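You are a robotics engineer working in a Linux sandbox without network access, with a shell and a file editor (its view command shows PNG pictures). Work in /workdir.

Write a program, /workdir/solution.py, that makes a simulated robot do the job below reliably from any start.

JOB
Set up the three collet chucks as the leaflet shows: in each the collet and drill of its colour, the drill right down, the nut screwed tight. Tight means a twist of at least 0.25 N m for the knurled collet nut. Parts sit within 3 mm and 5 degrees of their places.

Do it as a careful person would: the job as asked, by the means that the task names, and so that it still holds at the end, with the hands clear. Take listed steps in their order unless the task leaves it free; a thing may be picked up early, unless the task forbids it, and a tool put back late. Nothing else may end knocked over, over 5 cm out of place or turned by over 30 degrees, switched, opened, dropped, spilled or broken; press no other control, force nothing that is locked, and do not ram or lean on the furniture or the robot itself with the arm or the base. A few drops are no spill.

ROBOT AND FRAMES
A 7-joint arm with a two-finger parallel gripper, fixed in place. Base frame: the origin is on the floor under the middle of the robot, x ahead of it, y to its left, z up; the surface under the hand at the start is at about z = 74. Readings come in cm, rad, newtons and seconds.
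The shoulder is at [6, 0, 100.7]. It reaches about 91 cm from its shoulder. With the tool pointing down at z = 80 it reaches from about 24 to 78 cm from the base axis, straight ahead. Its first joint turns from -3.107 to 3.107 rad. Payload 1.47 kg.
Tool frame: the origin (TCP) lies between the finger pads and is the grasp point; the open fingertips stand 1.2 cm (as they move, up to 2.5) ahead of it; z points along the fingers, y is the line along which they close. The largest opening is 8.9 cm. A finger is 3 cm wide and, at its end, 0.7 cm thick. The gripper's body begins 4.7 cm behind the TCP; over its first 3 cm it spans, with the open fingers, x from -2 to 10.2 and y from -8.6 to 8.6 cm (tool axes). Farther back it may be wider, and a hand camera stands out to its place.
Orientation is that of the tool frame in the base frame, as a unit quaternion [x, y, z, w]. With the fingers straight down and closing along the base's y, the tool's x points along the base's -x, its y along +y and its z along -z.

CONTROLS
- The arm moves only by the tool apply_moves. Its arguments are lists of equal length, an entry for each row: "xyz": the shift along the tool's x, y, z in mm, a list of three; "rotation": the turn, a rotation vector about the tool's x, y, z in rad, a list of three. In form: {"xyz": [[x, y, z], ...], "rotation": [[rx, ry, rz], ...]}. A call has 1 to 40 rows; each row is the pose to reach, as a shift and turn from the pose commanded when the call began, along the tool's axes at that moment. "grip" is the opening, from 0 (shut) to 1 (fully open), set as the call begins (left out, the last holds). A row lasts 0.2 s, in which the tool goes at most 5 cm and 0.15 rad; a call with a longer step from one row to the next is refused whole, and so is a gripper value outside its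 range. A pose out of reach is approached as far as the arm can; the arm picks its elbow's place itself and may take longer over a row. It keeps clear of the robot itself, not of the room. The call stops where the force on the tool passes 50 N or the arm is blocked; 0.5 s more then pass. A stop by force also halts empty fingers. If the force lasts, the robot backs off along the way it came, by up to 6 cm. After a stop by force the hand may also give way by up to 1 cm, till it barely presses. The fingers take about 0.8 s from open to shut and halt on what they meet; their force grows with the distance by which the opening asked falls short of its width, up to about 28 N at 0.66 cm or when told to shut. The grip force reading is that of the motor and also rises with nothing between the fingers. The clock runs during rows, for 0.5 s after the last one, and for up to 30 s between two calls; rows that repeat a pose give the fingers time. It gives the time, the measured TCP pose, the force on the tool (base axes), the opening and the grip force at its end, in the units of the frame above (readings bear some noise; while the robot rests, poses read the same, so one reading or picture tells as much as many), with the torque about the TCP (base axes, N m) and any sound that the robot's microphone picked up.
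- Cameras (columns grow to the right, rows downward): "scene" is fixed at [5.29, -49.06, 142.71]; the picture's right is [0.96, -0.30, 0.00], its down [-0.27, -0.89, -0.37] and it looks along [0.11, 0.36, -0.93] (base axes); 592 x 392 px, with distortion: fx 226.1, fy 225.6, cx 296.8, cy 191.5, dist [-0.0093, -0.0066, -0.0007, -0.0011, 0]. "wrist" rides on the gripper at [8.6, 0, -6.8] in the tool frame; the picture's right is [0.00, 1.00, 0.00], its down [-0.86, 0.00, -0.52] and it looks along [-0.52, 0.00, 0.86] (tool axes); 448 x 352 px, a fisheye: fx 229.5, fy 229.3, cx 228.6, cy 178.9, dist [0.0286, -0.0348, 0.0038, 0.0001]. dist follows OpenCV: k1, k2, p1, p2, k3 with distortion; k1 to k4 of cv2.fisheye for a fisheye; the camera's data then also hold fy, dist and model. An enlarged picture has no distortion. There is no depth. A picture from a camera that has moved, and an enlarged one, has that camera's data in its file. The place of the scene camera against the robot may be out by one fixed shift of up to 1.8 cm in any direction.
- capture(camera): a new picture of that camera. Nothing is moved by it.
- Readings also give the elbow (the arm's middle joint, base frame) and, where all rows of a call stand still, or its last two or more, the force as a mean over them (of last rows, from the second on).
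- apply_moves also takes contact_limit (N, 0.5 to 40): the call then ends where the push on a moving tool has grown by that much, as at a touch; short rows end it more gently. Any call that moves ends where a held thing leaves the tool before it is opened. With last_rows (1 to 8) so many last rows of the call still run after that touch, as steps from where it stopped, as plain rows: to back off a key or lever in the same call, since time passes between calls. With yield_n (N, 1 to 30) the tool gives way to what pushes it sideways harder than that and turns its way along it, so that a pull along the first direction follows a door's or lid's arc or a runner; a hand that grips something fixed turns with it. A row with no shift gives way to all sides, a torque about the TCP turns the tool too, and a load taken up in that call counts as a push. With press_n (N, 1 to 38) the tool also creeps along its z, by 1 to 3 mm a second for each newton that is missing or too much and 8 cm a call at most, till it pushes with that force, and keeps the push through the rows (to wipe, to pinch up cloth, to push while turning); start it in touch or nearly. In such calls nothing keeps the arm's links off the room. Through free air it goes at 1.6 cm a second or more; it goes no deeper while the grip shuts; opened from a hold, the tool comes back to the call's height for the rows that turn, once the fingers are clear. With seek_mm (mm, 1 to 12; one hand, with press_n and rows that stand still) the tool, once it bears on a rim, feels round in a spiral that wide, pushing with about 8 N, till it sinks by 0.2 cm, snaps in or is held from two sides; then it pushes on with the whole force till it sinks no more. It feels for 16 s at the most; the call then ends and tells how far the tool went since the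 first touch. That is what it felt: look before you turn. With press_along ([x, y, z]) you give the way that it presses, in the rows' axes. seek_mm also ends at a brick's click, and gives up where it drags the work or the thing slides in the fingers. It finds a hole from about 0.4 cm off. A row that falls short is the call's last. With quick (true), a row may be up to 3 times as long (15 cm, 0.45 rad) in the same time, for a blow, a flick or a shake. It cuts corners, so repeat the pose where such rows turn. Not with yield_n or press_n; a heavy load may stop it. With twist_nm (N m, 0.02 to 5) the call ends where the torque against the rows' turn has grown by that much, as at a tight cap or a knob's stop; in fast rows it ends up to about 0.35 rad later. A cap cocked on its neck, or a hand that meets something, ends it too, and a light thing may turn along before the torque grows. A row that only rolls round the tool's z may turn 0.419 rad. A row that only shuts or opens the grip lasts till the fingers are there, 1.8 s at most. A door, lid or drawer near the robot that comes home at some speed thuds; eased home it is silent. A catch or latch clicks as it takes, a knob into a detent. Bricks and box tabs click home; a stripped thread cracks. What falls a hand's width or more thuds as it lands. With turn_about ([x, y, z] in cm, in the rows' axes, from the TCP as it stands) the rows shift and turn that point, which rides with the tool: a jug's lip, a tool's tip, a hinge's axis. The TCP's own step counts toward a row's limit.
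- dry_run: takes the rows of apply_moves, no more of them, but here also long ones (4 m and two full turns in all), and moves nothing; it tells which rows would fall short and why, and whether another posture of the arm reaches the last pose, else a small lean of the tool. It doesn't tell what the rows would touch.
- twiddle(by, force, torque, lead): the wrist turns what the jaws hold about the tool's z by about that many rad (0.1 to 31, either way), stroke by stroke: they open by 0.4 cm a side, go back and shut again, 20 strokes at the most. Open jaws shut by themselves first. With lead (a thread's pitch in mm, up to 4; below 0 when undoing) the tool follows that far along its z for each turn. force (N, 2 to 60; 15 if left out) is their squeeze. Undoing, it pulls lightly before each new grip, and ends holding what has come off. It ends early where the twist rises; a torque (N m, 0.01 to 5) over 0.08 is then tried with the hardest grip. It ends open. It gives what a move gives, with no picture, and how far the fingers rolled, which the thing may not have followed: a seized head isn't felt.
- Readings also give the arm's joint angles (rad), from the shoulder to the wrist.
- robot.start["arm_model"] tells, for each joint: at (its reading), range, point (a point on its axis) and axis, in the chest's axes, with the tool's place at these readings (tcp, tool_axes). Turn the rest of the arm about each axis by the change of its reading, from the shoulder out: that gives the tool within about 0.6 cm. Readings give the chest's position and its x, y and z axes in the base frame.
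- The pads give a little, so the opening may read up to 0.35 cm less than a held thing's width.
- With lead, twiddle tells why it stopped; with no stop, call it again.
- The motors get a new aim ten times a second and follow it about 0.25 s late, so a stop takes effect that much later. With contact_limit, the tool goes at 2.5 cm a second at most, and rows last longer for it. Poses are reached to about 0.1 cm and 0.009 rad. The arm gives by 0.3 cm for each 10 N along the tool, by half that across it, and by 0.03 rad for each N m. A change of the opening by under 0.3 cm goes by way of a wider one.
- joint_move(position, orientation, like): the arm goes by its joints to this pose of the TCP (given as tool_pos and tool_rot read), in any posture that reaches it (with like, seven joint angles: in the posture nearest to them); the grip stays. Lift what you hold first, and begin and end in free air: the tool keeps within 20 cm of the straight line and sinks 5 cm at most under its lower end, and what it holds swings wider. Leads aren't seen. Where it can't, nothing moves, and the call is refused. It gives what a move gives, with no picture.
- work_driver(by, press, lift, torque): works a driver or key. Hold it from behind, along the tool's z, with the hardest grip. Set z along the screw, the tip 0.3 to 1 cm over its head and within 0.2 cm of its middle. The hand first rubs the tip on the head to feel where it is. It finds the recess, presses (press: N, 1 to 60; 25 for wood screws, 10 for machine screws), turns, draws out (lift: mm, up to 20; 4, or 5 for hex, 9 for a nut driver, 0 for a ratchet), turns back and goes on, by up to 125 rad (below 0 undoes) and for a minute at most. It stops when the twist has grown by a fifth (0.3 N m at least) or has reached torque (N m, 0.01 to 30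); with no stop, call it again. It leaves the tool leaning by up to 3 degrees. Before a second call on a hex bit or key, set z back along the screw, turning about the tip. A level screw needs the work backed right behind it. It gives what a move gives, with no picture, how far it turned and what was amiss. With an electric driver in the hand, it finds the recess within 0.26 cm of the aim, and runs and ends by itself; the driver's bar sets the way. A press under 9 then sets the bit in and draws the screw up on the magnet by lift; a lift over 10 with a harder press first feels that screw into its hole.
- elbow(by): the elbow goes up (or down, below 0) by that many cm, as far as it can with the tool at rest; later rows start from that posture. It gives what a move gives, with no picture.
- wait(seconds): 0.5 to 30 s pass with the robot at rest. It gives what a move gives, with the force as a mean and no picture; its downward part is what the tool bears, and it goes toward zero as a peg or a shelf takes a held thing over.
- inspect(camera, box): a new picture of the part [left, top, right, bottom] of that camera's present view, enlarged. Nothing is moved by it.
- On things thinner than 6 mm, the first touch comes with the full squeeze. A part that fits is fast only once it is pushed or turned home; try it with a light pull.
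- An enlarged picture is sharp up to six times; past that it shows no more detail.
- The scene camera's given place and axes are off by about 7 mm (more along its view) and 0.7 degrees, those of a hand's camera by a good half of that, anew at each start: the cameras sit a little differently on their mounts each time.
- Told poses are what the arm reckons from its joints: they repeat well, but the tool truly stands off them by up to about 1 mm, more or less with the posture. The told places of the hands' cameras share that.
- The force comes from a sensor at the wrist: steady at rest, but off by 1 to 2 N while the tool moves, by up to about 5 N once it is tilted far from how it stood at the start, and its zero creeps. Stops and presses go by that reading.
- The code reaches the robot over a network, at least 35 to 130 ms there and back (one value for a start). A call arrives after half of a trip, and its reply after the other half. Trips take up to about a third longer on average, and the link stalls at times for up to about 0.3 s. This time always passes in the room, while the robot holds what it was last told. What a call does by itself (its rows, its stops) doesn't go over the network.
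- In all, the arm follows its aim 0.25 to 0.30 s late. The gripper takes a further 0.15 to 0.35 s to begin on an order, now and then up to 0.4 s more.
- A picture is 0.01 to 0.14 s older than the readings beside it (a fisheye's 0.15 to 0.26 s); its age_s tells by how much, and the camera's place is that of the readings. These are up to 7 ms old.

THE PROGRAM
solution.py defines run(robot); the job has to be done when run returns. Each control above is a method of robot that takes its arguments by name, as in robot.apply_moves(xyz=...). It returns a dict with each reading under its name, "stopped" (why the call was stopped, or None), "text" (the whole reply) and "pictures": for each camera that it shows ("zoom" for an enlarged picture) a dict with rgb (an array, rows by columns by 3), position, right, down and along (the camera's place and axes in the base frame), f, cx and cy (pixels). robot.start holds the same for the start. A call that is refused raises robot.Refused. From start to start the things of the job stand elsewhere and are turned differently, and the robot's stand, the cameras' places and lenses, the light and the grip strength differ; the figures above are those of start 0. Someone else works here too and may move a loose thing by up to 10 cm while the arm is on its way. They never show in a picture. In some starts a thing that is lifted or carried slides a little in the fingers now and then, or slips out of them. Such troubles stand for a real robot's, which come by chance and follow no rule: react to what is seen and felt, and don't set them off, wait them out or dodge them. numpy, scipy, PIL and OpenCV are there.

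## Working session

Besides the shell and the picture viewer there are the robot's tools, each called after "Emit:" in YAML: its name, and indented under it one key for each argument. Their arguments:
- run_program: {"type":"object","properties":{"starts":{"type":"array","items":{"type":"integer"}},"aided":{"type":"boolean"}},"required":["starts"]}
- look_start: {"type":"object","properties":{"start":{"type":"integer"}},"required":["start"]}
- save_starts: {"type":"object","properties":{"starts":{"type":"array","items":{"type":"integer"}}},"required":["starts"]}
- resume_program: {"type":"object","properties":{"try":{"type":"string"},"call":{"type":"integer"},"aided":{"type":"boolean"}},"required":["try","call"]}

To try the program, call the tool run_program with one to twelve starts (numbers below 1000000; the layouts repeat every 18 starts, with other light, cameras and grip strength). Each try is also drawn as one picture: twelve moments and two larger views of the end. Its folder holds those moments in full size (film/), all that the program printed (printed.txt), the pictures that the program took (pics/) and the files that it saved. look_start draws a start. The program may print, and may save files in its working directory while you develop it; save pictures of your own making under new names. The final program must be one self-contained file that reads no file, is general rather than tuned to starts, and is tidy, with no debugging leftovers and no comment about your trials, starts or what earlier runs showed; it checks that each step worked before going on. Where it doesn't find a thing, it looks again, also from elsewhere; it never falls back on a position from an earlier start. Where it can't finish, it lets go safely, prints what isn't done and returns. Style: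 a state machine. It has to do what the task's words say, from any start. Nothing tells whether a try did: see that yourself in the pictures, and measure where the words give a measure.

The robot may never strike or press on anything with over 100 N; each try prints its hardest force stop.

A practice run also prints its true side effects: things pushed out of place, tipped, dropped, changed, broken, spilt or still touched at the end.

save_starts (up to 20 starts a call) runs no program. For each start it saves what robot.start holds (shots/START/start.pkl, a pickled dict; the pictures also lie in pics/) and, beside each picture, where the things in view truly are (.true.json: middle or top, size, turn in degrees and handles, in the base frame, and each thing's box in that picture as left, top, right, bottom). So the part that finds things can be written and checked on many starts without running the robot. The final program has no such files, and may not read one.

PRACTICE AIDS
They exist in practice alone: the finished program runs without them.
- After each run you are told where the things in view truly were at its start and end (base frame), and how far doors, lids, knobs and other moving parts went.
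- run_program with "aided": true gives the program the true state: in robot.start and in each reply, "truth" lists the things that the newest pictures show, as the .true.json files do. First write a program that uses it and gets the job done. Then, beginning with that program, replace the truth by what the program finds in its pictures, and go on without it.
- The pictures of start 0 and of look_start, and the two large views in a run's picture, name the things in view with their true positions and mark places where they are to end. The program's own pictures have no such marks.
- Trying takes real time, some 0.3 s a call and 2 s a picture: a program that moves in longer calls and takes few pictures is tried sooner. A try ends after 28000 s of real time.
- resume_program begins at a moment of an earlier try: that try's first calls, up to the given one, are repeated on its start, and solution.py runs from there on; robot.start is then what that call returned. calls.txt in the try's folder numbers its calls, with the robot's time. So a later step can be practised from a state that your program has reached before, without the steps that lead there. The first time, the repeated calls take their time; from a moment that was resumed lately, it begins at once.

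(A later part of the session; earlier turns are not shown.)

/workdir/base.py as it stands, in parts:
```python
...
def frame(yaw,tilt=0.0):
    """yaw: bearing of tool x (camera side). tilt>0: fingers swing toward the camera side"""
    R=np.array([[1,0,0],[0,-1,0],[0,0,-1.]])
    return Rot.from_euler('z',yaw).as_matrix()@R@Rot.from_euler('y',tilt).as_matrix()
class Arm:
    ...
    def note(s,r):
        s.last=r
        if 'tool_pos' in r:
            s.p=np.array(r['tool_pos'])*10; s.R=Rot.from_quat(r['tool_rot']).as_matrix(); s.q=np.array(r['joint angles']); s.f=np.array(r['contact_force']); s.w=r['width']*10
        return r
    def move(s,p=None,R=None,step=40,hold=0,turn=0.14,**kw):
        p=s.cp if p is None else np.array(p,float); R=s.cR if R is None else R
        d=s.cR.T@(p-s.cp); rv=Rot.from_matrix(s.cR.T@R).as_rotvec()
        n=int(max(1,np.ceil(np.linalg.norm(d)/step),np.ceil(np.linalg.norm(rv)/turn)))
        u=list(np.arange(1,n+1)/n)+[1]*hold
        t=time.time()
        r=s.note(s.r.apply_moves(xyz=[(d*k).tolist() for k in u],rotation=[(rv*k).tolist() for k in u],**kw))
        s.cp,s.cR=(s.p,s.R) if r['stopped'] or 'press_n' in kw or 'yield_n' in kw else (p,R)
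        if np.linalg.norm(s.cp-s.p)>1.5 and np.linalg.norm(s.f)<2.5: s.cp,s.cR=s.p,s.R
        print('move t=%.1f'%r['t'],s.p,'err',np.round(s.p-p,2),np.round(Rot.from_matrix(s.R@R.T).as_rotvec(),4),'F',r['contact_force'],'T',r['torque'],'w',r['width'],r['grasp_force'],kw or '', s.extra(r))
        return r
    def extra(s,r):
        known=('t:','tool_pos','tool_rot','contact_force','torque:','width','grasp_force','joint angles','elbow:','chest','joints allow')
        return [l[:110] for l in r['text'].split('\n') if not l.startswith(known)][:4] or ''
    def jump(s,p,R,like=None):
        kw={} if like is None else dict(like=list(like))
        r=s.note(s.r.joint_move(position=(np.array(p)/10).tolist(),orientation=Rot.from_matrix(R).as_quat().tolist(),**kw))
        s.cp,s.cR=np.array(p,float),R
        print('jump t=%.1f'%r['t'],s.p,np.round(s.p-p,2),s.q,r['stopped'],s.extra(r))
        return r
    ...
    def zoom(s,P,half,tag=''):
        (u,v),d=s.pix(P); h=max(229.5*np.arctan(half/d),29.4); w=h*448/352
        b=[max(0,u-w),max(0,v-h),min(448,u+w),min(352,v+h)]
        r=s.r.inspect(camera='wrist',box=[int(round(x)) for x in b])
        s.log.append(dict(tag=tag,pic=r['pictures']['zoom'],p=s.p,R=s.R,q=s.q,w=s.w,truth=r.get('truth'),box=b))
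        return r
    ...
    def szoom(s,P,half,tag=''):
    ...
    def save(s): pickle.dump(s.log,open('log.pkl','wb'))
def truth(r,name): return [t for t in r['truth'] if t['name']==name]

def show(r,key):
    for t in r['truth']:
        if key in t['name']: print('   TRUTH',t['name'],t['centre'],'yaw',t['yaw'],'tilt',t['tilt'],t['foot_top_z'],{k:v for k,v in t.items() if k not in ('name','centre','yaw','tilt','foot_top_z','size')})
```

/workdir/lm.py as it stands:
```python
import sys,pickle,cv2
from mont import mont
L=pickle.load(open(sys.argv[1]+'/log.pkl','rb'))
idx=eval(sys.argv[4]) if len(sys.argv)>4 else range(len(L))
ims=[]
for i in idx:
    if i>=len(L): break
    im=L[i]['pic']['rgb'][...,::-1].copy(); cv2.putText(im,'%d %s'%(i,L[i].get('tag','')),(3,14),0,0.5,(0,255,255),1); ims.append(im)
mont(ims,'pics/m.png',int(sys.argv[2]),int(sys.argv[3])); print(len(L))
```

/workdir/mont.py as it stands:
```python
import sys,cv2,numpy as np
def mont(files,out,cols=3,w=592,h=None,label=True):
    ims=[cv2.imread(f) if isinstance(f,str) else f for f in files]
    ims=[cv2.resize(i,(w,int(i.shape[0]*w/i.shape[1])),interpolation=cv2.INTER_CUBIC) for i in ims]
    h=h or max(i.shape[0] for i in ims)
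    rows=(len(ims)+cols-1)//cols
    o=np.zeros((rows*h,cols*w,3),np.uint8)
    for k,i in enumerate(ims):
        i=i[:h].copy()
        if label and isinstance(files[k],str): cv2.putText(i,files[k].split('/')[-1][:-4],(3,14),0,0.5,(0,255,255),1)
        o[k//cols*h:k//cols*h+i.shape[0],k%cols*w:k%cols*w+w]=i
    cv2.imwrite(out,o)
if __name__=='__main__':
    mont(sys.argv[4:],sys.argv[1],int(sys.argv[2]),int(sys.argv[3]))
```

View /workdir/pics/m.png

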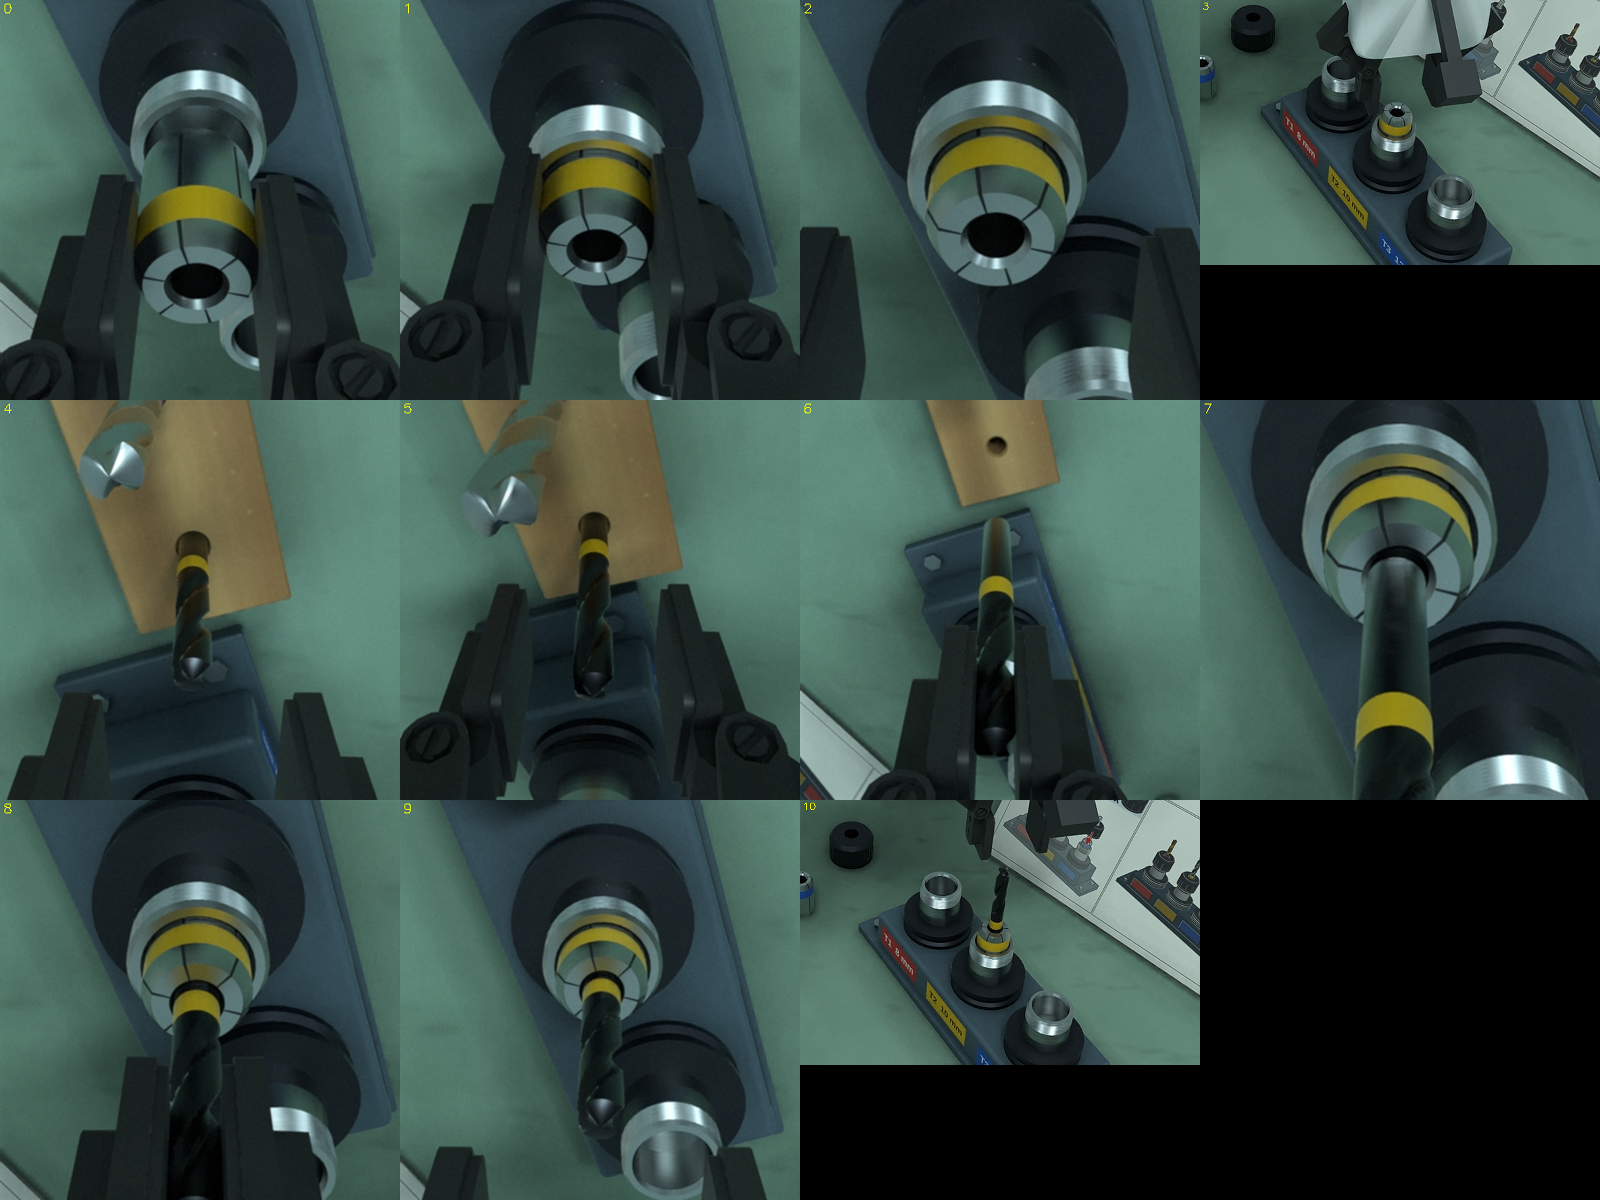

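```bash
cd /workdir; tail -3 runs/007_start34/calls.txt | cut -c1-200; cat base.py > solution.py; cat >> solution.py <<'E'
def run(robot):
    a=Arm(robot)
    C=np.array([610.2,-191.1,0]);Z=np.array([0,0,1.])
    R=frame(-1.9)
    a.move(C+900*Z,R,grip=0.55)
    a.move(C+845*Z,step=2,contact_limit=3);a.szoom(C+875*Z,60)
    a.move(C+980*Z,R)
    c=np.array([613,54,0])
    a.move(c+900*Z,R,grip=0.75)
    a.move(c+830*Z);a.zoom(c+755*Z,35)
    a.move(c+(740+14+23)*Z)
    a.move(grip=0);a.zoom(c+755*Z,35)
    a.move(c+980*Z)
    if a.w<5: return
    a.move(C+980*Z)
    a.move(C+960*Z); show(a.zoom(a.p-40*Z,45),'nut')
    a.move(C+845*Z,step=4,contact_limit=4); show(a.zoom(a.p-30*Z,45),'nut');a.szoom(C+875*Z,60)
    a.move(hold=2)
    a.save()
E
```

```text
37 44.1 s inspect
38 44.2 s inspect
39 45.0 s apply_moves
```

Emit:
resume_program:
  try: "runs/007_start34"
  call: 39
  aided: true

```text
start 34: the program ran to its end; ended at 72 s after 19 calls; force stops 0; side effects: collet nut0 is still touched; drill yellow is still touched; picture: runs/008_start34/film.png
truly, at the start (base frame, cm): red-banded collet middle [43.7, 1.5, 76.0], turned -138.0 degrees; red-banded drill middle [56.3, -49.8, 79.3], turned -93.0 degrees; yellow-banded collet middle [39.2, 8.6, 76.0], turned -4.0 degrees; yellow-banded drill middle [56.9, -38.8, 79.9], turned -93.0 degrees; blue-banded collet middle [53.0, 0.7, 76.0], turned -164.0 degrees; blue-banded drill middle [56.6, -44.3, 80.4], turned -93.0 degrees; knurled collet nut middle [61.3, 5.4, 75.4], turned -72.0 degrees; knurled collet nut middle [74.8, 12.7, 75.4], turned 15.0 degrees; knurled collet nut middle [67.8, 23.3, 75.4], turned 117.0 degrees
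truly, at the end (base frame, cm): red-banded collet middle [43.7, 1.5, 76.0], turned -138.0 degrees; red-banded drill middle [56.3, -49.8, 79.3], turned -93.0 degrees; yellow-banded collet middle [61.0, -19.1, 83.3], turned -4.0 degrees; yellow-banded drill middle [61.0, -19.1, 86.5], turned -93.0 degrees; blue-banded collet middle [53.0, 0.7, 76.0], turned -164.0 degrees; blue-banded drill middle [56.6, -44.4, 80.4], turned -93.0 degrees; knurled collet nut middle [61.0, -19.1, 84.8], turned -75.0 degrees; knurled collet nut middle [74.8, 12.7, 75.4], turned 15.0 degrees; knurled collet nut middle [67.8, 23.3, 75.4], turned 117.0 degrees; leaflet middle [87.5, -18.8, 87.3], turned -77.0 degrees; drill stand middle [56.6, -44.4, 75.6], turned -93.0 degrees
move t=46.1 [ 610.3 -191.2  900.7] err [ 0.1 -0.1  0.7] [-0.0056  0.0009  0.001 ] F [0.1, 0.1, 0.0] T [-0.01, 0.0, -0.01] w 4.88 0.0 {'grip': 0.55} 
move t=50.0 [ 610.8 -191.5  871.9] err [ 0.6 -0.4 26.9] [-0.0056  0.0009  0.001 ] F [0.2, 0.4, 0.8] T [-0.06, 0.04, 0.0] w 4.88 0.2 {'contact_limit': 3} ['stopped in row 17: the force on the tool changed by as much as was asked; the commanded pose now lies on the r']
move t=51.5 [ 609.4 -191.7  979.1] err [-0.8 -0.6 -0.9] [ 0.0056 -0.0009  0.001 ] F [0.5, -0.4, 0.3] T [0.05, 0.08, -0.02] w 4.88 0.0  
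move t=53.7 [612.8  52.9 900.2] err [-0.2 -1.1  0.2] [ 0.0016  0.0012 -0.0018] F [0.2, -0.3, 0.4] T [0.04, 0.0, -0.02] w 6.69 0.0 {'grip': 0.75} 
move t=54.9 [612.1  54.6 829.7] err [-0.9  0.6 -0.3] [0.0016 0.0012 0.001 ] F [0.5, 0.1, 0.1] T [0.0, 0.06, -0.01] w 6.69 0.1  
move t=56.9 [613.3  53.2 778. ] err [ 0.3 -0.8  1. ] [0.0016 0.0012 0.001 ] F [0.6, 0.0, 0.0] T [-0.01, 0.08, -0.02] w 6.69 0.0  
move t=59.7 [612.9  53.5 777.9] err [-0.1 -0.5  0.9] [ 0.0028 -0.0005 -0.0018] F [0.9, -0.7, 2.1] T [-0.06, -0.02, -0.02] w 4.55 27.6 {'grip': 0} ['mean force: [0.34, 0.08, 0.45]']
move t=61.6 [612.2  53.4 980.1] err [-0.8 -0.6  0.1] [0.0033 0.0023 0.001 ] F [0.0, 0.8, -1.6] T [-0.11, 0.02, -0.01] w 4.55 28.2  
move t=63.7 [ 609.5 -191.8  979.9] err [-0.7 -0.7 -0.1] [0.0016 0.0012 0.001 ] F [0.9, -0.2, -0.9] T [0.04, 0.12, -0.02] w 4.51 26.8  
move t=64.7 [ 609.9 -191.7  960.4] err [-0.3 -0.6  0.4] [0.0016 0.0012 0.001 ] F [0.6, -0.2, -1.5] T [0.02, 0.07, -0.01] w 4.51 26.7  
   TRUTH knurled collet nut [60.9, -19.1, 93.6] yaw -75.0 tilt 0 [92.2, 95.1] {}
   TRUTH knurled collet nut [74.8, 12.7, 75.4] yaw 15.0 tilt 0 [74.0, 76.9] {}
   TRUTH knurled collet nut [67.8, 23.3, 75.4] yaw 117.0 tilt 0 [74.0, 76.9] {}
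move t=70.2 [ 609.8 -190.7  871.8] err [-0.4  0.4 26.8] [0.0016 0.0012 0.001 ] F [0.5, 0.2, -0.9] T [-0.03, 0.08, -0.01] w 4.51 26.2 {'contact_limit': 4} ['stopped in row 24: the force on the tool changed by as much as was asked; the commanded pose now lies on the r']
   TRUTH knurled collet nut [61.0, -19.0, 84.8] yaw -75.0 tilt 0 [83.4, 86.3] {}
   TRUTH knurled collet nut [74.8, 12.7, 75.4] yaw 15.0 tilt 0 [74.0, 76.9] {}
   TRUTH knurled collet nut [67.8, 23.3, 75.4] yaw 117.0 tilt 0 [74.0, 76.9] {}
move t=71.7 [ 609.7 -191.1  871.8] err [-0.1 -0.4  0. ] [ 0.0023 -0.0033 -0.    ] F [1.2, 1.7, 0.0] T [-0.02, 0.04, -0.01] w 4.51 26.9  ['mean force: [0.93, 1.06, -0.06]']
```

```bash
cd /workdir; d=$(ls -d runs/* | tail -1); head -6 $d/printed.txt | cut -c1-230; python3 lm.py $d 3 448
```

```text
move t=46.1 [ 610.3 -191.2  900.7] err [ 0.1 -0.1  0.7] [-0.0056  0.0009  0.001 ] F [0.1, 0.1, 0.0] T [-0.01, 0.0, -0.01] w 4.88 0.0 {'grip': 0.55} 
move t=50.0 [ 610.8 -191.5  871.9] err [ 0.6 -0.4 26.9] [-0.0056  0.0009  0.001 ] F [0.2, 0.4, 0.8] T [-0.06, 0.04, 0.0] w 4.88 0.2 {'contact_limit': 3} ['stopped in row 17: the force on the tool changed by as much as was asked; t
move t=51.5 [ 609.4 -191.7  979.1] err [-0.8 -0.6 -0.9] [ 0.0056 -0.0009  0.001 ] F [0.5, -0.4, 0.3] T [0.05, 0.08, -0.02] w 4.88 0.0  
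move t=53.7 [612.8  52.9 900.2] err [-0.2 -1.1  0.2] [ 0.0016  0.0012 -0.0018] F [0.2, -0.3, 0.4] T [0.04, 0.0, -0.02] w 6.69 0.0 {'grip': 0.75} 
move t=54.9 [612.1  54.6 829.7] err [-0.9  0.6 -0.3] [0.0016 0.0012 0.001 ] F [0.5, 0.1, 0.1] T [0.0, 0.06, -0.01] w 6.69 0.1  
move t=56.9 [613.3  53.2 778. ] err [ 0.3 -0.8  1. ] [0.0016 0.0012 0.001 ] F [0.6, 0.0, 0.0] T [-0.01, 0.08, -0.02] w 6.69 0.0  
6
```

View /workdir/pics/m.png

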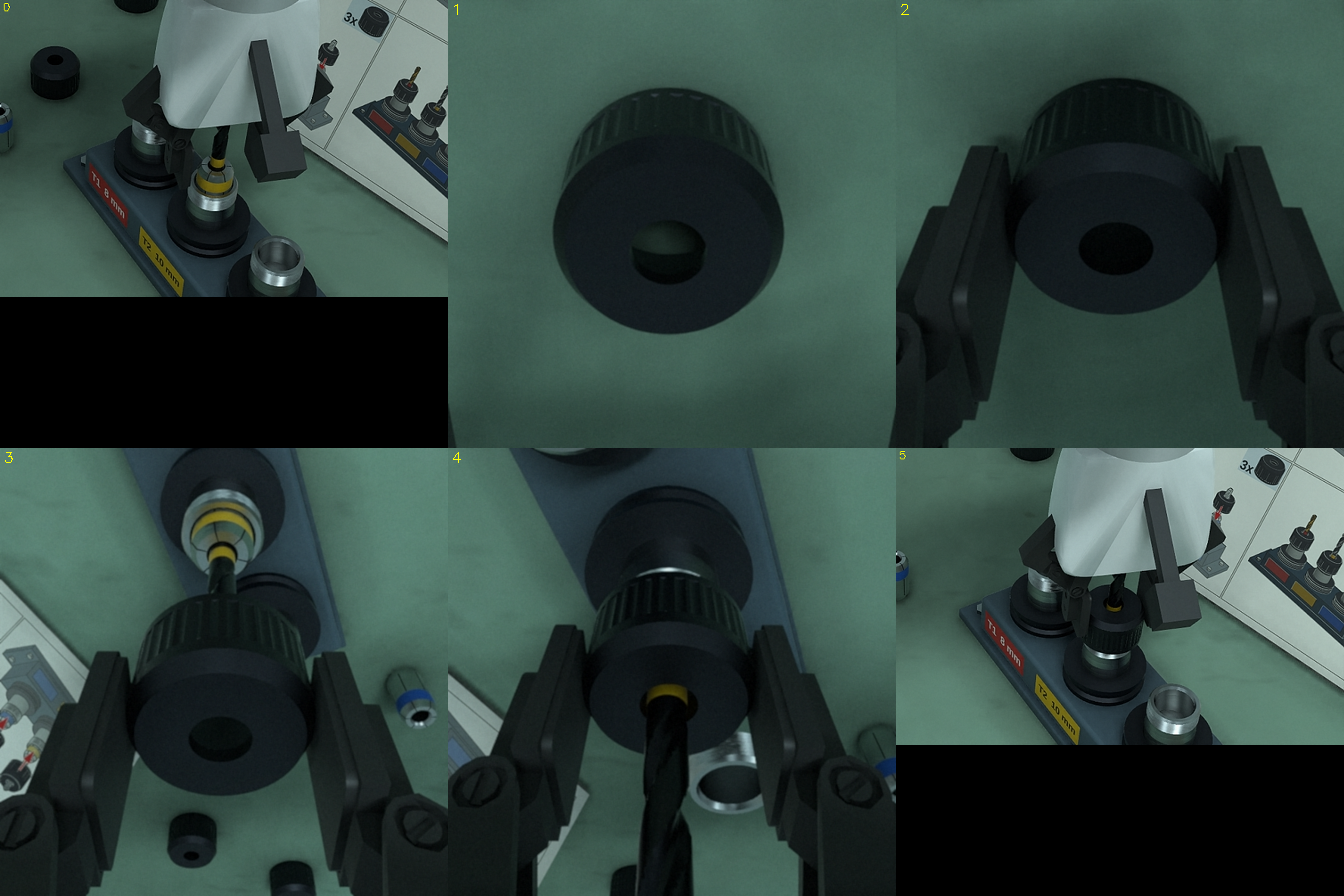

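```bash
cd /workdir; tail -2 runs/008_start34/calls.txt; cat base.py > solution.py; cat >> solution.py <<'E'
def run(robot):
    a=Arm(robot)
    C=np.array([610.2,-191.1,0]);Z=np.array([0,0,1.])
    def nut(r):
        t=truth(r,'knurled collet nut')[0]; print('  NUT',t['centre'],t['yaw'],t['tilt'],t['foot_top_z'])
    nut(a.move(grip=0.6))
    nut(a.move(C+873.5*Z))
    for i in range(9):
        r=a.note(robot.twiddle(by=3.0,force=15,torque=0.4)); print(r['t'],a.p,r['torque'],a.extra(r)); nut(r)
    nut(a.zoom(a.p-30*Z,45))
    a.save()
E
```

```text
57 70.4 s inspect
58 71.7 s apply_moves
```

Emit:
resume_program:
  try: "runs/008_start34"
  call: 58
  aided: true

```text
start 34: the program ran to its end; ended at 259 s after 12 calls; force stops 0; side effects: none; picture: runs/009_start34/film.png
truly, at the start (base frame, cm): red-banded collet middle [43.7, 1.5, 76.0], turned -138.0 degrees; red-banded drill middle [56.3, -49.8, 79.3], turned -93.0 degrees; yellow-banded collet middle [39.2, 8.6, 76.0], turned -4.0 degrees; yellow-banded drill middle [56.9, -38.8, 79.9], turned -93.0 degrees; blue-banded collet middle [53.0, 0.7, 76.0], turned -164.0 degrees; blue-banded drill middle [56.6, -44.3, 80.4], turned -93.0 degrees; knurled collet nut middle [61.3, 5.4, 75.4], turned -72.0 degrees; knurled collet nut middle [74.8, 12.7, 75.4], turned 15.0 degrees; knurled collet nut middle [67.8, 23.3, 75.4], turned 117.0 degrees
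truly, at the end (base frame, cm): red-banded collet middle [43.7, 1.5, 76.0], turned -138.0 degrees; red-banded drill middle [56.3, -49.8, 79.3], turned -93.0 degrees; yellow-banded collet middle [61.0, -19.1, 83.2], turned -4.0 degrees; yellow-banded drill middle [61.0, -19.0, 86.5], turned -59.0 degrees; blue-banded collet middle [53.0, 0.7, 76.0], turned -164.0 degrees; blue-banded drill middle [56.6, -44.4, 80.4], turned -93.0 degrees; knurled collet nut middle [61.0, -19.0, 84.3], turned -141.0 degrees; knurled collet nut middle [74.8, 12.7, 75.4], turned 15.0 degrees; knurled collet nut middle [67.8, 23.3, 75.4], turned 117.0 degrees; leaflet middle [87.5, -18.8, 87.3], turned -77.0 degrees; drill stand middle [56.6, -44.4, 75.6], turned -93.0 degrees
move t=73.4 [ 609.8 -191.1  871.7] err [0. 0. 0.] [0. 0. 0.] F [0.5, 0.3, 0.5] T [-0.04, 0.08, -0.01] w 5.28 0.0 {'grip': 0.6} ['mean force: [0.42, 0.22, 0.61]']
  NUT [61.0, -19.0, 84.8] -73.0 0 [83.3, 86.2]
move t=74.2 [ 609.8 -191.1  872.8] err [-0.4  0.  -0.7] [0. 0. 0.] F [0.3, 0.3, -0.3] T [-0.05, 0.03, -0.01] w 5.28 0.1  
  NUT [61.0, -19.0, 84.8] -73.0 0 [83.3, 86.2]
90.8 [ 610.4 -190.3  873.1] [-0.05, 0.09, -0.02] ['mean force: [0.59, 0.0, -0.01]', 'fingers rolled: 3.002', 'strokes: 2']
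  NUT [61.0, -19.0, 84.7] 115.0 0 [83.3, 86.2]
115.8 [ 609.9 -190.4  872.4] [-0.03, 0.01, -0.02] ['mean force: [0.26, 0.16, -0.07]', 'fingers rolled: 3.002', 'strokes: 3']
  NUT [61.0, -19.0, 84.6] -57.0 0 [83.2, 86.1]
140.3 [ 609.9 -190.2  872. ] [-0.02, 0.01, -0.01] ['mean force: [0.31, 0.13, 0.09]', 'fingers rolled: 3.002', 'strokes: 3']
  NUT [61.0, -19.0, 84.6] 131.0 0 [83.1, 86.0]
164.6 [ 610.1 -190.1  871.8] [-0.05, 0.02, -0.01] ['mean force: [0.29, 0.13, 0.4]', 'fingers rolled: 3.002', 'strokes: 3']
  NUT [61.0, -19.0, 84.5] -40.0 0 [83.1, 86.0]
181.9 [ 609.3 -190.1  871.5] [-0.07, 0.06, -0.01] ['mean force: [0.21, 0.51, 0.17]', 'fingers rolled: 3.002', 'strokes: 2']
  NUT [61.0, -19.0, 84.4] 150.0 0 [83.0, 85.9]
207.3 [ 609.7 -190.   871.5] [0.01, 0.07, -0.01] ['mean force: [0.48, 0.14, 0.53]', 'fingers rolled: 3.002', 'strokes: 3']
  NUT [61.0, -19.0, 84.4] -23.0 0 [82.9, 85.8]
233.4 [ 609.8 -190.2  871.8] [0.02, 0.04, -0.01] ['mean force: [-0.07, -0.24, 0.32]', 'fingers rolled: 1.99', 'strokes: 3', 'stopped: the twist at the wrist rose to the torque asked for']
  NUT [61.0, -19.0, 84.3] -139.0 0 [82.9, 85.8]
246.7 [ 610.3 -189.6  871.9] [-0.03, 0.0, -0.01] ['mean force: [-0.05, -0.2, 0.05]', 'fingers rolled: 0.017', 'strokes: 2', 'stopped: the twist at the wrist rose to the torque asked for']
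  NUT [61.0, -19.0, 84.3] -140.0 0 [82.9, 85.8]
259.3 [ 610.4 -189.9  871.8] [0.02, 0.04, -0.02] ['mean force: [0.08, -0.01, 0.18]', 'fingers rolled: 0.017', 'strokes: 2', 'stopped: the twist at the wrist rose to the torque asked for']
  NUT [61.0, -19.0, 84.3] -141.0 0 [82.9, 85.8]
  NUT [61.0, -19.0, 84.3] -141.0 0 [82.9, 85.8]
```

```bash
cd /workdir; cat base.py | sed "s/        print('move t/        0 and print('move t/; s/        print('jump t/        0 and print('jump t/" > solution.py; cat >> solution.py <<'E'
def run(robot):
    a=Arm(robot);Z=np.array([0,0,1.]);out=open('o.txt','w')
    def P(*x): print(*x,file=out,flush=True)
    prev={}
    def watch(r,held,tag):
        for i,t in enumerate(r['truth']):
            k=i if i<9 else t['name']
            c=np.array(t['centre'])*10
            if k==held: c=c-a.p
            key=(k,k==held)
            if key in prev and (np.linalg.norm(prev[key][0]-c)>1.9 or abs(prev[key][1]-t['tilt'])>1): P('  t=%.1f'%r['t'],tag,t['name'],'held' if k==held else 'FREE',(c-prev[key][0]).round(1),'tilt',t['tilt'],'yaw',t['yaw'],'w',a.w,'tcp',a.p,(r['stopped'] or '')[:50],[l for l in r['text'].split('\n') if 'sound' in l or 'thud' in l])
            prev[key]=(c,t['tilt']); prev.pop((k,k!=held),None)
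    watch(robot.start,None,'')
    first=True
    for i in (0,2,4,3,6,7,8,0,2):
        t=a.last['truth'][i];c=np.array(t['centre'])*[10,10,0]
        if np.hypot(c[0]-60,c[1])>690 or t['tilt']>5: continue
        b=np.arctan2(c[1],c[0]-60)
        oth=[np.array(u['centre'])*[10,10,0]-c for j,u in enumerate(a.last['truth'][:9]) if j!=i]; d=min(oth,key=np.linalg.norm)
        yaw=np.arctan2(d[1],d[0]); yaw=b+(yaw-b+np.pi/2)%np.pi-np.pi/2
        R=frame(yaw)
        try: watch(a.jump(c+950*Z,R,like=[b,0,0,1.5,0,1.5,0]) if first else a.move(c+950*Z,R),None,'approach')
        except robot.Refused as e: P(e); continue
        first=False
        t=a.last['truth'][i];c=np.array(t['centre'])*[10,10,0]
        z,g={'t':(789,0.45),'l':(850,0.3)}[t['name'][-1]] if i<6 else (775,0.68)
        P(t['name'],a.last['t'])
        watch(a.move(c+(z+50)*Z,R,grip=g),None,'hover')
        watch(a.move(c+z*Z,R),None,'down')
        watch(a.move(grip=0),i,'grip')
        back=c*0.75+np.array([15,0,0])
        for tag,p in (('lift1',c+(z+40)*Z),('lift2',c+(z+80)*Z),('lift3',c+(z+140)*Z),('carry1',back+(z+140)*Z),('carry2',c+(z+140)*Z),('lower',c+(z+40)*Z)):
            watch(a.move(p,R,step=10 if tag[0]=='l' else 25),i,tag)
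            if a.w<3: break
        else: watch(a.move(c+(z-2)*Z,R,step=4,contact_limit=5),i,'set')
        watch(a.move(grip=g),None,'open'); watch(a.move([a.cp[0],a.cp[1],950],R),None,'up')
E
```

```text
(no output)
```

Emit:
run_program:
  starts: [16,1,3,4,7,8,13,14]
  aided: true

```text
start 16: the program ran to its end; ended at 133 s after 77 calls; force stops 0; side effects: none; picture: runs/010_start16/film.png
truly, at the start (base frame, cm): red-banded collet middle [43.7, 1.5, 76.0], turned -138.0 degrees; red-banded drill middle [56.3, -49.8, 79.3], turned -93.0 degrees; yellow-banded collet middle [39.2, 8.6, 76.0], turned -4.0 degrees; yellow-banded drill middle [56.9, -38.8, 79.9], turned -93.0 degrees; blue-banded collet middle [53.0, 0.7, 76.0], turned -164.0 degrees; blue-banded drill middle [56.6, -44.3, 80.4], turned -93.0 degrees; knurled collet nut middle [61.3, 5.4, 75.4], turned -72.0 degrees; knurled collet nut middle [74.8, 12.7, 75.4], turned 15.0 degrees; knurled collet nut middle [67.8, 23.3, 75.4], turned 117.0 degrees
truly, at the end (base frame, cm): red-banded collet middle [48.1, 7.4, 76.0], turned -139.0 degrees; red-banded drill middle [56.3, -49.7, 79.3], turned -93.0 degrees; yellow-banded collet middle [32.4, -0.2, 76.0], turned -21.0 degrees; yellow-banded drill middle [57.0, -38.7, 79.9], turned -93.0 degrees; blue-banded collet middle [48.9, -0.4, 75.3], turned -76.0 degrees; blue-banded drill middle [56.6, -44.2, 80.4], turned -93.0 degrees; knurled collet nut middle [61.2, 5.4, 75.4], turned -66.0 degrees; knurled collet nut middle [74.8, 12.7, 75.4], turned 15.0 degrees; knurled collet nut middle [67.9, 23.4, 75.4], turned 117.0 degrees

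start 1: the program ran to its end; ended at 163 s after 93 calls; force stops 0; side effects: none; picture: runs/010_start1/film.png
truly, at the start (base frame, cm): red-banded collet middle [56.0, 13.5, 76.0], turned -154.0 degrees; red-banded drill middle [59.5, -49.4, 79.3], turned -55.0 degrees; yellow-banded collet middle [64.4, 16.1, 76.0], turned -160.0 degrees; yellow-banded drill middle [53.2, -40.4, 79.9], turned -55.0 degrees; blue-banded collet middle [59.4, 0.8, 76.0], turned -96.0 degrees; blue-banded drill middle [56.3, -44.9, 80.4], turned -55.0 degrees; knurled collet nut middle [73.2, -0.6, 75.4], turned -140.0 degrees; knurled collet nut middle [73.2, 8.7, 75.4], turned 16.0 degrees; knurled collet nut middle [63.5, 24.5, 75.4], turned -117.0 degrees; drill stand middle [56.3, -44.9, 75.6], turned -55.0 degrees
truly, at the end (base frame, cm): red-banded collet middle [54.1, 7.0, 76.0], turned -156.0 degrees; red-banded drill middle [59.5, -49.4, 79.3], turned -55.0 degrees; yellow-banded collet middle [64.6, 16.1, 76.0], turned -160.0 degrees; yellow-banded drill middle [53.2, -40.4, 79.9], turned -54.0 degrees; blue-banded collet middle [59.5, 0.8, 76.0], turned -96.0 degrees; blue-banded drill middle [56.4, -44.9, 80.4], turned -55.0 degrees; knurled collet nut middle [73.3, -0.6, 75.4], turned -141.0 degrees; knurled collet nut middle [73.2, 8.7, 75.4], turned 16.0 degrees; knurled collet nut middle [63.5, 24.5, 75.4], turned -117.0 degrees

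start 3: the program ran to its end; ended at 168 s after 91 calls; force stops 0; side effects: none; picture: runs/010_start3/film.png
truly, at the start (base frame, cm): red-banded collet middle [64.1, 3.6, 76.0], turned 69.0 degrees; red-banded drill middle [47.9, -54.8, 79.3], turned -104.0 degrees; yellow-banded collet middle [48.7, 9.4, 76.0], turned 47.0 degrees; yellow-banded drill middle [50.6, -44.1, 79.9], turned -104.0 degrees; blue-banded collet middle [52.9, -4.0, 76.0], turned -112.0 degrees; blue-banded drill middle [49.2, -49.4, 80.4], turned -104.0 degrees; knurled collet nut middle [68.9, -2.2, 75.4], turned -100.0 degrees; knurled collet nut middle [76.9, 6.6, 75.4], turned 80.0 degrees; knurled collet nut middle [77.0, 18.1, 75.4], turned -126.0 degrees
truly, at the end (base frame, cm): red-banded collet middle [64.0, 3.6, 76.0], turned 68.0 degrees; red-banded drill middle [47.9, -54.8, 79.3], turned -104.0 degrees; yellow-banded collet middle [48.7, 9.4, 76.0], turned 47.0 degrees; yellow-banded drill middle [50.6, -44.1, 79.9], turned -104.0 degrees; blue-banded collet middle [52.8, -4.1, 76.0], turned -112.0 degrees; blue-banded drill middle [49.2, -49.4, 80.4], turned -104.0 degrees; knurled collet nut middle [69.0, -2.3, 75.4], turned -100.0 degrees; knurled collet nut middle [76.9, 6.6, 75.4], turned 80.0 degrees; knurled collet nut middle [77.0, 18.1, 75.4], turned -126.0 degrees

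start 4: the program ran to its end; ended at 148 s after 78 calls; force stops 0; side effects: none; picture: runs/010_start4/film.png
truly, at the start (base frame, cm): red-banded collet middle [29.8, -38.8, 76.0], turned -71.0 degrees; red-banded drill middle [-2.4, -79.2, 79.3], turned -149.0 degrees; yellow-banded collet middle [48.2, -28.1, 76.0], turned -139.0 degrees; yellow-banded drill middle [7.0, -73.6, 79.9], turned -149.0 degrees; blue-banded collet middle [35.8, -34.7, 76.0], turned 125.0 degrees; blue-banded drill middle [2.3, -76.4, 80.4], turned -149.0 degrees; knurled collet nut middle [45.4, -35.7, 75.4], turned -87.0 degrees; knurled collet nut middle [53.7, -42.4, 75.4], turned -99.0 degrees; knurled collet nut middle [59.1, -26.7, 75.4], turned -155.0 degrees
truly, at the end (base frame, cm): red-banded collet middle [34.5, -40.4, 75.3], turned -112.0 degrees; red-banded drill middle [-2.4, -79.2, 79.3], turned -149.0 degrees; yellow-banded collet middle [50.6, -29.0, 75.3], turned -110.0 degrees; yellow-banded drill middle [7.0, -73.6, 79.9], turned -149.0 degrees; blue-banded collet middle [35.9, -34.6, 76.0], turned 125.0 degrees; blue-banded drill middle [2.3, -76.4, 80.4], turned -149.0 degrees; knurled collet nut middle [42.8, -34.0, 75.4], turned -166.0 degrees; knurled collet nut middle [53.7, -42.4, 75.4], turned -99.0 degrees; knurled collet nut middle [59.9, -28.1, 75.4], turned -153.0 degrees; leaflet middle [57.2, -72.6, 87.3], turned -123.0 degrees

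start 7: the program ran to its end; ended at 141 s after 79 calls; force stops 0; side effects: none; picture: runs/010_start7/film.png
truly, at the start (base frame, cm): red-banded collet middle [51.8, 24.6, 76.0], turned 120.0 degrees; red-banded drill middle [56.7, -31.5, 79.3], turned -94.0 degrees; yellow-banded collet middle [47.5, 29.9, 76.0], turned -47.0 degrees; yellow-banded drill middle [57.5, -20.6, 79.9], turned -94.0 degrees; blue-banded collet middle [53.2, 18.4, 76.0], turned -56.0 degrees; blue-banded drill middle [57.1, -26.1, 80.4], turned -94.0 degrees; knurled collet nut middle [71.3, 3.7, 75.4], turned -45.0 degrees; knurled collet nut middle [69.7, 26.9, 75.4], turned 89.0 degrees; knurled collet nut middle [79.9, 34.4, 75.4], turned -79.0 degrees; drill stand middle [57.1, -26.1, 75.6], turned -94.0 degrees
truly, at the end (base frame, cm): red-banded collet middle [51.8, 24.7, 76.0], turned 119.0 degrees; red-banded drill middle [56.7, -31.5, 79.3], turned -94.0 degrees; yellow-banded collet middle [47.5, 29.8, 76.0], turned -47.0 degrees; yellow-banded drill middle [57.5, -20.6, 79.9], turned -94.0 degrees; blue-banded collet middle [53.2, 18.3, 76.0], turned -56.0 degrees; blue-banded drill middle [57.1, -26.1, 80.4], turned -94.0 degrees; knurled collet nut middle [71.3, 3.7, 75.4], turned -45.0 degrees; knurled collet nut middle [69.7, 26.9, 75.4], turned 89.0 degrees; knurled collet nut middle [79.9, 34.4, 75.4], turned -79.0 degrees

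start 8: the program ran to its end; ended at 161 s after 92 calls; force stops 1, the hardest at 50 N; side effects: none; picture: runs/010_start8/film.png
truly, at the start (base frame, cm): red-banded collet middle [61.4, 23.2, 76.0], turned 13.0 degrees; red-banded drill middle [72.9, -39.8, 79.3], turned -61.0 degrees; yellow-banded collet middle [43.9, 13.4, 76.0], turned -125.0 degrees; yellow-banded drill middle [67.5, -30.2, 79.9], turned -61.0 degrees; blue-banded collet middle [51.3, 4.6, 76.0], turned -142.0 degrees; blue-banded drill middle [70.2, -35.0, 80.4], turned -61.0 degrees; knurled collet nut middle [65.2, 10.2, 75.4], turned 88.0 degrees; knurled collet nut middle [78.5, 9.3, 75.4], turned -105.0 degrees; knurled collet nut middle [70.8, 19.1, 75.4], turned 118.0 degrees
truly, at the end (base frame, cm): red-banded collet middle [61.5, 23.2, 76.0], turned 13.0 degrees; red-banded drill middle [72.9, -39.7, 79.3], turned -60.0 degrees; yellow-banded collet middle [43.9, 13.5, 76.0], turned -125.0 degrees; yellow-banded drill middle [67.4, -30.2, 79.9], turned -61.0 degrees; blue-banded collet middle [54.4, 7.4, 75.3], turned 133.0 degrees; blue-banded drill middle [70.1, -35.0, 80.4], turned -60.0 degrees; knurled collet nut middle [65.8, 10.9, 75.4], turned 91.0 degrees; knurled collet nut middle [78.5, 9.3, 75.4], turned -105.0 degrees; knurled collet nut middle [65.8, 26.3, 75.4], turned 95.0 degrees

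start 13: the program crashed; ended at 46 s after 32 calls; force stops 0; side effects: none; picture: runs/010_start13/film.png
truly, at the start (base frame, cm): red-banded collet middle [55.3, 21.1, 76.0], turned 33.0 degrees; red-banded drill middle [54.9, -45.1, 79.3], turned -127.0 degrees; yellow-banded collet middle [49.6, 33.6, 76.0], turned 162.0 degrees; yellow-banded drill middle [61.6, -36.3, 79.9], turned -127.0 degrees; blue-banded collet middle [41.9, 4.6, 76.0], turned 101.0 degrees; blue-banded drill middle [58.2, -40.7, 80.4], turned -127.0 degrees; knurled collet nut middle [70.8, -3.2, 75.4], turned -24.0 degrees; knurled collet nut middle [73.7, 4.6, 75.4], turned -51.0 degrees; knurled collet nut middle [75.0, 26.7, 75.4], turned -95.0 degrees; drill stand middle [58.2, -40.7, 75.6], turned -127.0 degrees
truly, at the end (base frame, cm): red-banded collet middle [55.4, 21.1, 76.0], turned 33.0 degrees; red-banded drill middle [54.9, -45.1, 79.3], turned -127.0 degrees; yellow-banded collet middle [49.6, 33.6, 76.0], turned 162.0 degrees; yellow-banded drill middle [61.6, -36.3, 79.9], turned -127.0 degrees; blue-banded collet middle [41.9, 4.6, 76.0], turned 101.0 degrees; blue-banded drill middle [58.2, -40.7, 80.4], turned -127.0 degrees; knurled collet nut middle [70.8, -3.2, 75.4], turned -24.0 degrees; knurled collet nut middle [73.7, 4.6, 75.4], turned -51.0 degrees; knurled collet nut middle [75.0, 26.7, 75.4], turned -95.0 degrees
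Traceback (most recent call last):
  File "solution.py", line 99, in run
    watch(a.move(p,R,step=10 if tag[0]=='l' else 25),i,tag)
          ~~~~~~^^^^^^^^^^^^^^^^^^^^^^^^^^^^^^^^^^^^
  File "solution.py", line 21, in move
    r=s.note(s.r.apply_moves(xyz=[(d*k).tolist() for k in u],rotation=[(rv*k).tolist() for k in u],**kw))
             ~~~~~~~~~~~~~~~^^^^^^^^^^^^^^^^^^^^^^^^^^^^^^^^^^^^^^^^^^^^^^^^^^^^^^^^^^^^^^^^^^^^^^^^^^^^
Refused: xyz must be a list of 1 to 40 entries

start 14: the program ran to its end; ended at 160 s after 91 calls; force stops 0; side effects: none; picture: runs/010_start14/film.png
truly, at the start (base frame, cm): red-banded collet middle [56.7, 22.4, 76.0], turned -123.0 degrees; red-banded drill middle [47.0, -35.8, 79.3], turned -129.0 degrees; yellow-banded collet middle [50.4, 19.5, 76.0], turned 119.0 degrees; yellow-banded drill middle [54.0, -27.3, 79.9], turned -129.0 degrees; blue-banded collet middle [47.9, 6.5, 76.0], turned 33.0 degrees; blue-banded drill middle [50.5, -31.5, 80.4], turned -129.0 degrees; knurled collet nut middle [76.1, -2.3, 75.4], turned 20.0 degrees; knurled collet nut middle [67.4, 10.2, 75.4], turned -148.0 degrees; knurled collet nut middle [75.4, 18.1, 75.4], turned 105.0 degrees
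truly, at the end (base frame, cm): red-banded collet middle [56.8, 22.4, 76.0], turned -120.0 degrees; red-banded drill middle [47.0, -35.8, 79.3], turned -129.0 degrees; yellow-banded collet middle [50.5, 19.4, 76.0], turned 119.0 degrees; yellow-banded drill middle [54.0, -27.3, 79.9], turned -129.0 degrees; blue-banded collet middle [48.0, 6.5, 76.0], turned 33.0 degrees; blue-banded drill middle [50.5, -31.5, 80.4], turned -129.0 degrees; knurled collet nut middle [76.1, -2.3, 75.4], turned 20.0 degrees; knurled collet nut middle [67.6, 10.2, 75.4], turned -148.0 degrees; knurled collet nut middle [75.4, 18.1, 75.4], turned 105.0 degrees
```

```bash
cd /workdir; for d in $(ls -d runs/* | tail -8); do echo == $d; awk '/^  /{print prev; print; prev=""; next}{prev=prev" | "$0} END{print prev}' $d/o.txt | grep . | sed 's/-banded//g; s/knurled collet //g' | cut -c1-220; done
```

```text
== runs/010_start1
 | red collet 3.8
  t=5.5 hover red collet FREE [-19. -66.   0.] tilt 0 yaw -160.0 w 40.0 tcp [559.5 135.2 839.1]  []
  t=9.3 lift1 red collet held [  0.1  -0.2 -40. ] tilt 0 yaw -160.0 w 0.0 tcp [559.6 134.8 829.2]  []
 | yellow collet 14.7 | blue collet 39.7 | yellow drill 62.4 | nut 85.8 | nut 111.5 | nut 119.5 | red collet 130.3
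  t=135.2 lift1 red collet held [ -0.1   0.3 -41.1] tilt 0 yaw -156.0 w 0.0 tcp [541.3  69.  828.5]  []
 | yellow collet 142.6
== runs/010_start13
 | red collet 3.1 | yellow collet 27.9 | blue collet 35.1 | yellow drill 42.1
== runs/010_start14
 | red collet 3.5 | yellow collet 26.1 | blue collet 48.6 | yellow drill 71.2 | nut 94.2 | red collet 117.5 | yellow collet 139.5
== runs/010_start16
 | red collet 4.5
  t=6.2 hover red collet FREE [44. 59.  0.] tilt 0 yaw -139.0 w 40.0 tcp [437.5  15.4 839.4]  []
  t=10.1 lift1 red collet held [ -0.3  -0.1 -39.9] tilt 0 yaw -139.0 w 0.0 tcp [436.7  15.2 829. ]  []
 | yellow collet 14.7
  t=24.2 carry1 yellow collet held [  14.9  -66.9 -139. ] tilt 179 yaw -21.0 w 0.0 tcp [308.7  64.1 928.1]  ['heard: thud']
 | blue collet 28.3
  t=33.1 lift1 blue collet held [-45.  -11.8 -37.6] tilt 108 yaw -16.0 w 19.6 tcp [529.6   7.7 829.4]  []
  t=34.2 lift2 blue collet held [  3.    0.8 -23. ] tilt 90 yaw -76.0 w 0.0 tcp [530.6   6.9 841.4] stopped in row 3: the held thing left the tool; th []
 | yellow drill 40.1 | nut 64.5 | nut 87.3 | red collet 113.6
== runs/010_start3
 | red collet 3.1 | yellow collet 26.7 | blue collet 50.7 | yellow drill 75.4 | nut 99.1 | red collet 123.3 | yellow collet 147.2
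== runs/010_start4
 | red collet 5.4 | yellow collet 28.5
  t=42.9 lower yellow collet held [ 25.4  -8.4 -85.4] tilt 90 yaw -110.0 w 0.0 tcp [ 481.  -280.8  866.7] stopped in row 8: the held thing left the tool; th ['heard: thud']
 | blue collet 50.1 | nut 76.1
  t=92.8 lower nut held [-26.3  16.1 -40. ] tilt 180 yaw -166.0 w 0.0 tcp [ 453.7 -356.2  814.8] stopped in row 11: the held thing left the tool; t []
 | nut 98.2 | nut 124.3
  t=131.0 lift1 nut held [  7.5 -14.1 -41. ] tilt 0 yaw -153.0 w 0.0 tcp [ 591.4 -266.7  815.8] stopped in row 5: the held thing left the tool; th []
 | red collet 139.0
  t=144.3 lift1 red collet held [ 53.5 -19.6 -43.7] tilt 70 yaw -93.0 w 20.4 tcp [ 298.1 -387.7  829.2]  []
  t=145.3 lift2 red collet held [ -7.    3.2 -13.1] tilt 90 yaw -112.0 w 0.0 tcp [ 299.1 -387.9  837.3] stopped in row 3: the held thing left the tool; th []
== runs/010_start7
 | red collet 2.7 | yellow collet 28.5 | blue collet 54.4 | yellow drill 78.8 | nut 86.2 | red collet 94.3 | yellow collet 121.3
== runs/010_start8
 | red collet 4.2 | yellow collet 27.3
  t=41.1 lower yellow collet held [-0.5  0.2 -1.9] tilt 0 yaw -125.0 w 25.2 tcp [439.2 133.4 829.5]  []
 | blue collet 48.6
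  t=55.8 lift2 blue collet held [ 32.7  31.6 -85.5] tilt 82 yaw 177.0 w 0.0 tcp [513.8  45.5 868.7]  []
 | yellow drill 61.4 | nut 86.4
  t=89.6 down nut FREE [-4. 10.  0.] tilt 0 yaw 90.0 w 62.800000000000004 tcp [652.8 103.3 783.4]  []
  t=92.1 lift1 nut held [  6.6   4.1 -15.1] tilt 0 yaw 91.0 w 0.0 tcp [650.7 102.  808.9]  []
 | nut 97.1
  t=112.9 lower nut held [-49.   71.7 -86. ] tilt 0 yaw 95.0 w 0.0 tcp [707.2 191.5 859.8] stopped in row 7: the held thing left the tool; th ['heard: thud']
 | red collet 117.8 | yellow collet 140.9
```

```bash
cd /workdir; sed -i "s/{'t':(789,0.45),'l':(850,0.3)}\[t\['name'\]\[-1\]\] if i<6 else (775,0.68)/{'t':(772,0.45),'l':(830,0.3)}[t['name'][-1]] if i<6 else (767,0.65)/; s/for i in (0,2,4,3,6,7,8,0,2):/for i in (0,2,4,3,5,1,6,7,8,0,2,4,3,5,6,7,8):/; s/>1.9 or/>1.6 or/; s/if np.hypot(c\[0\]-60,c\[1\])>690/if np.hypot(c[0]-60,c[1])>670/; s/step=10 if tag\[0\]=='l' else 25/step=20 if tag[0]=='l' else 45/" solution.py; cat > ev.sh <<'E'
for d in $(ls -d runs/* | tail -$1); do echo == $d; awk '/^  /{print prev; print; prev=""; next}{prev=prev" | "$0} END{print prev}' $d/o.txt | grep . | sed 's/-banded//g; s/knurled collet //g; s/stopped in//; s/the held thing left the tool//' | cut -c1-200; done
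E
```

```text
(no output)
```

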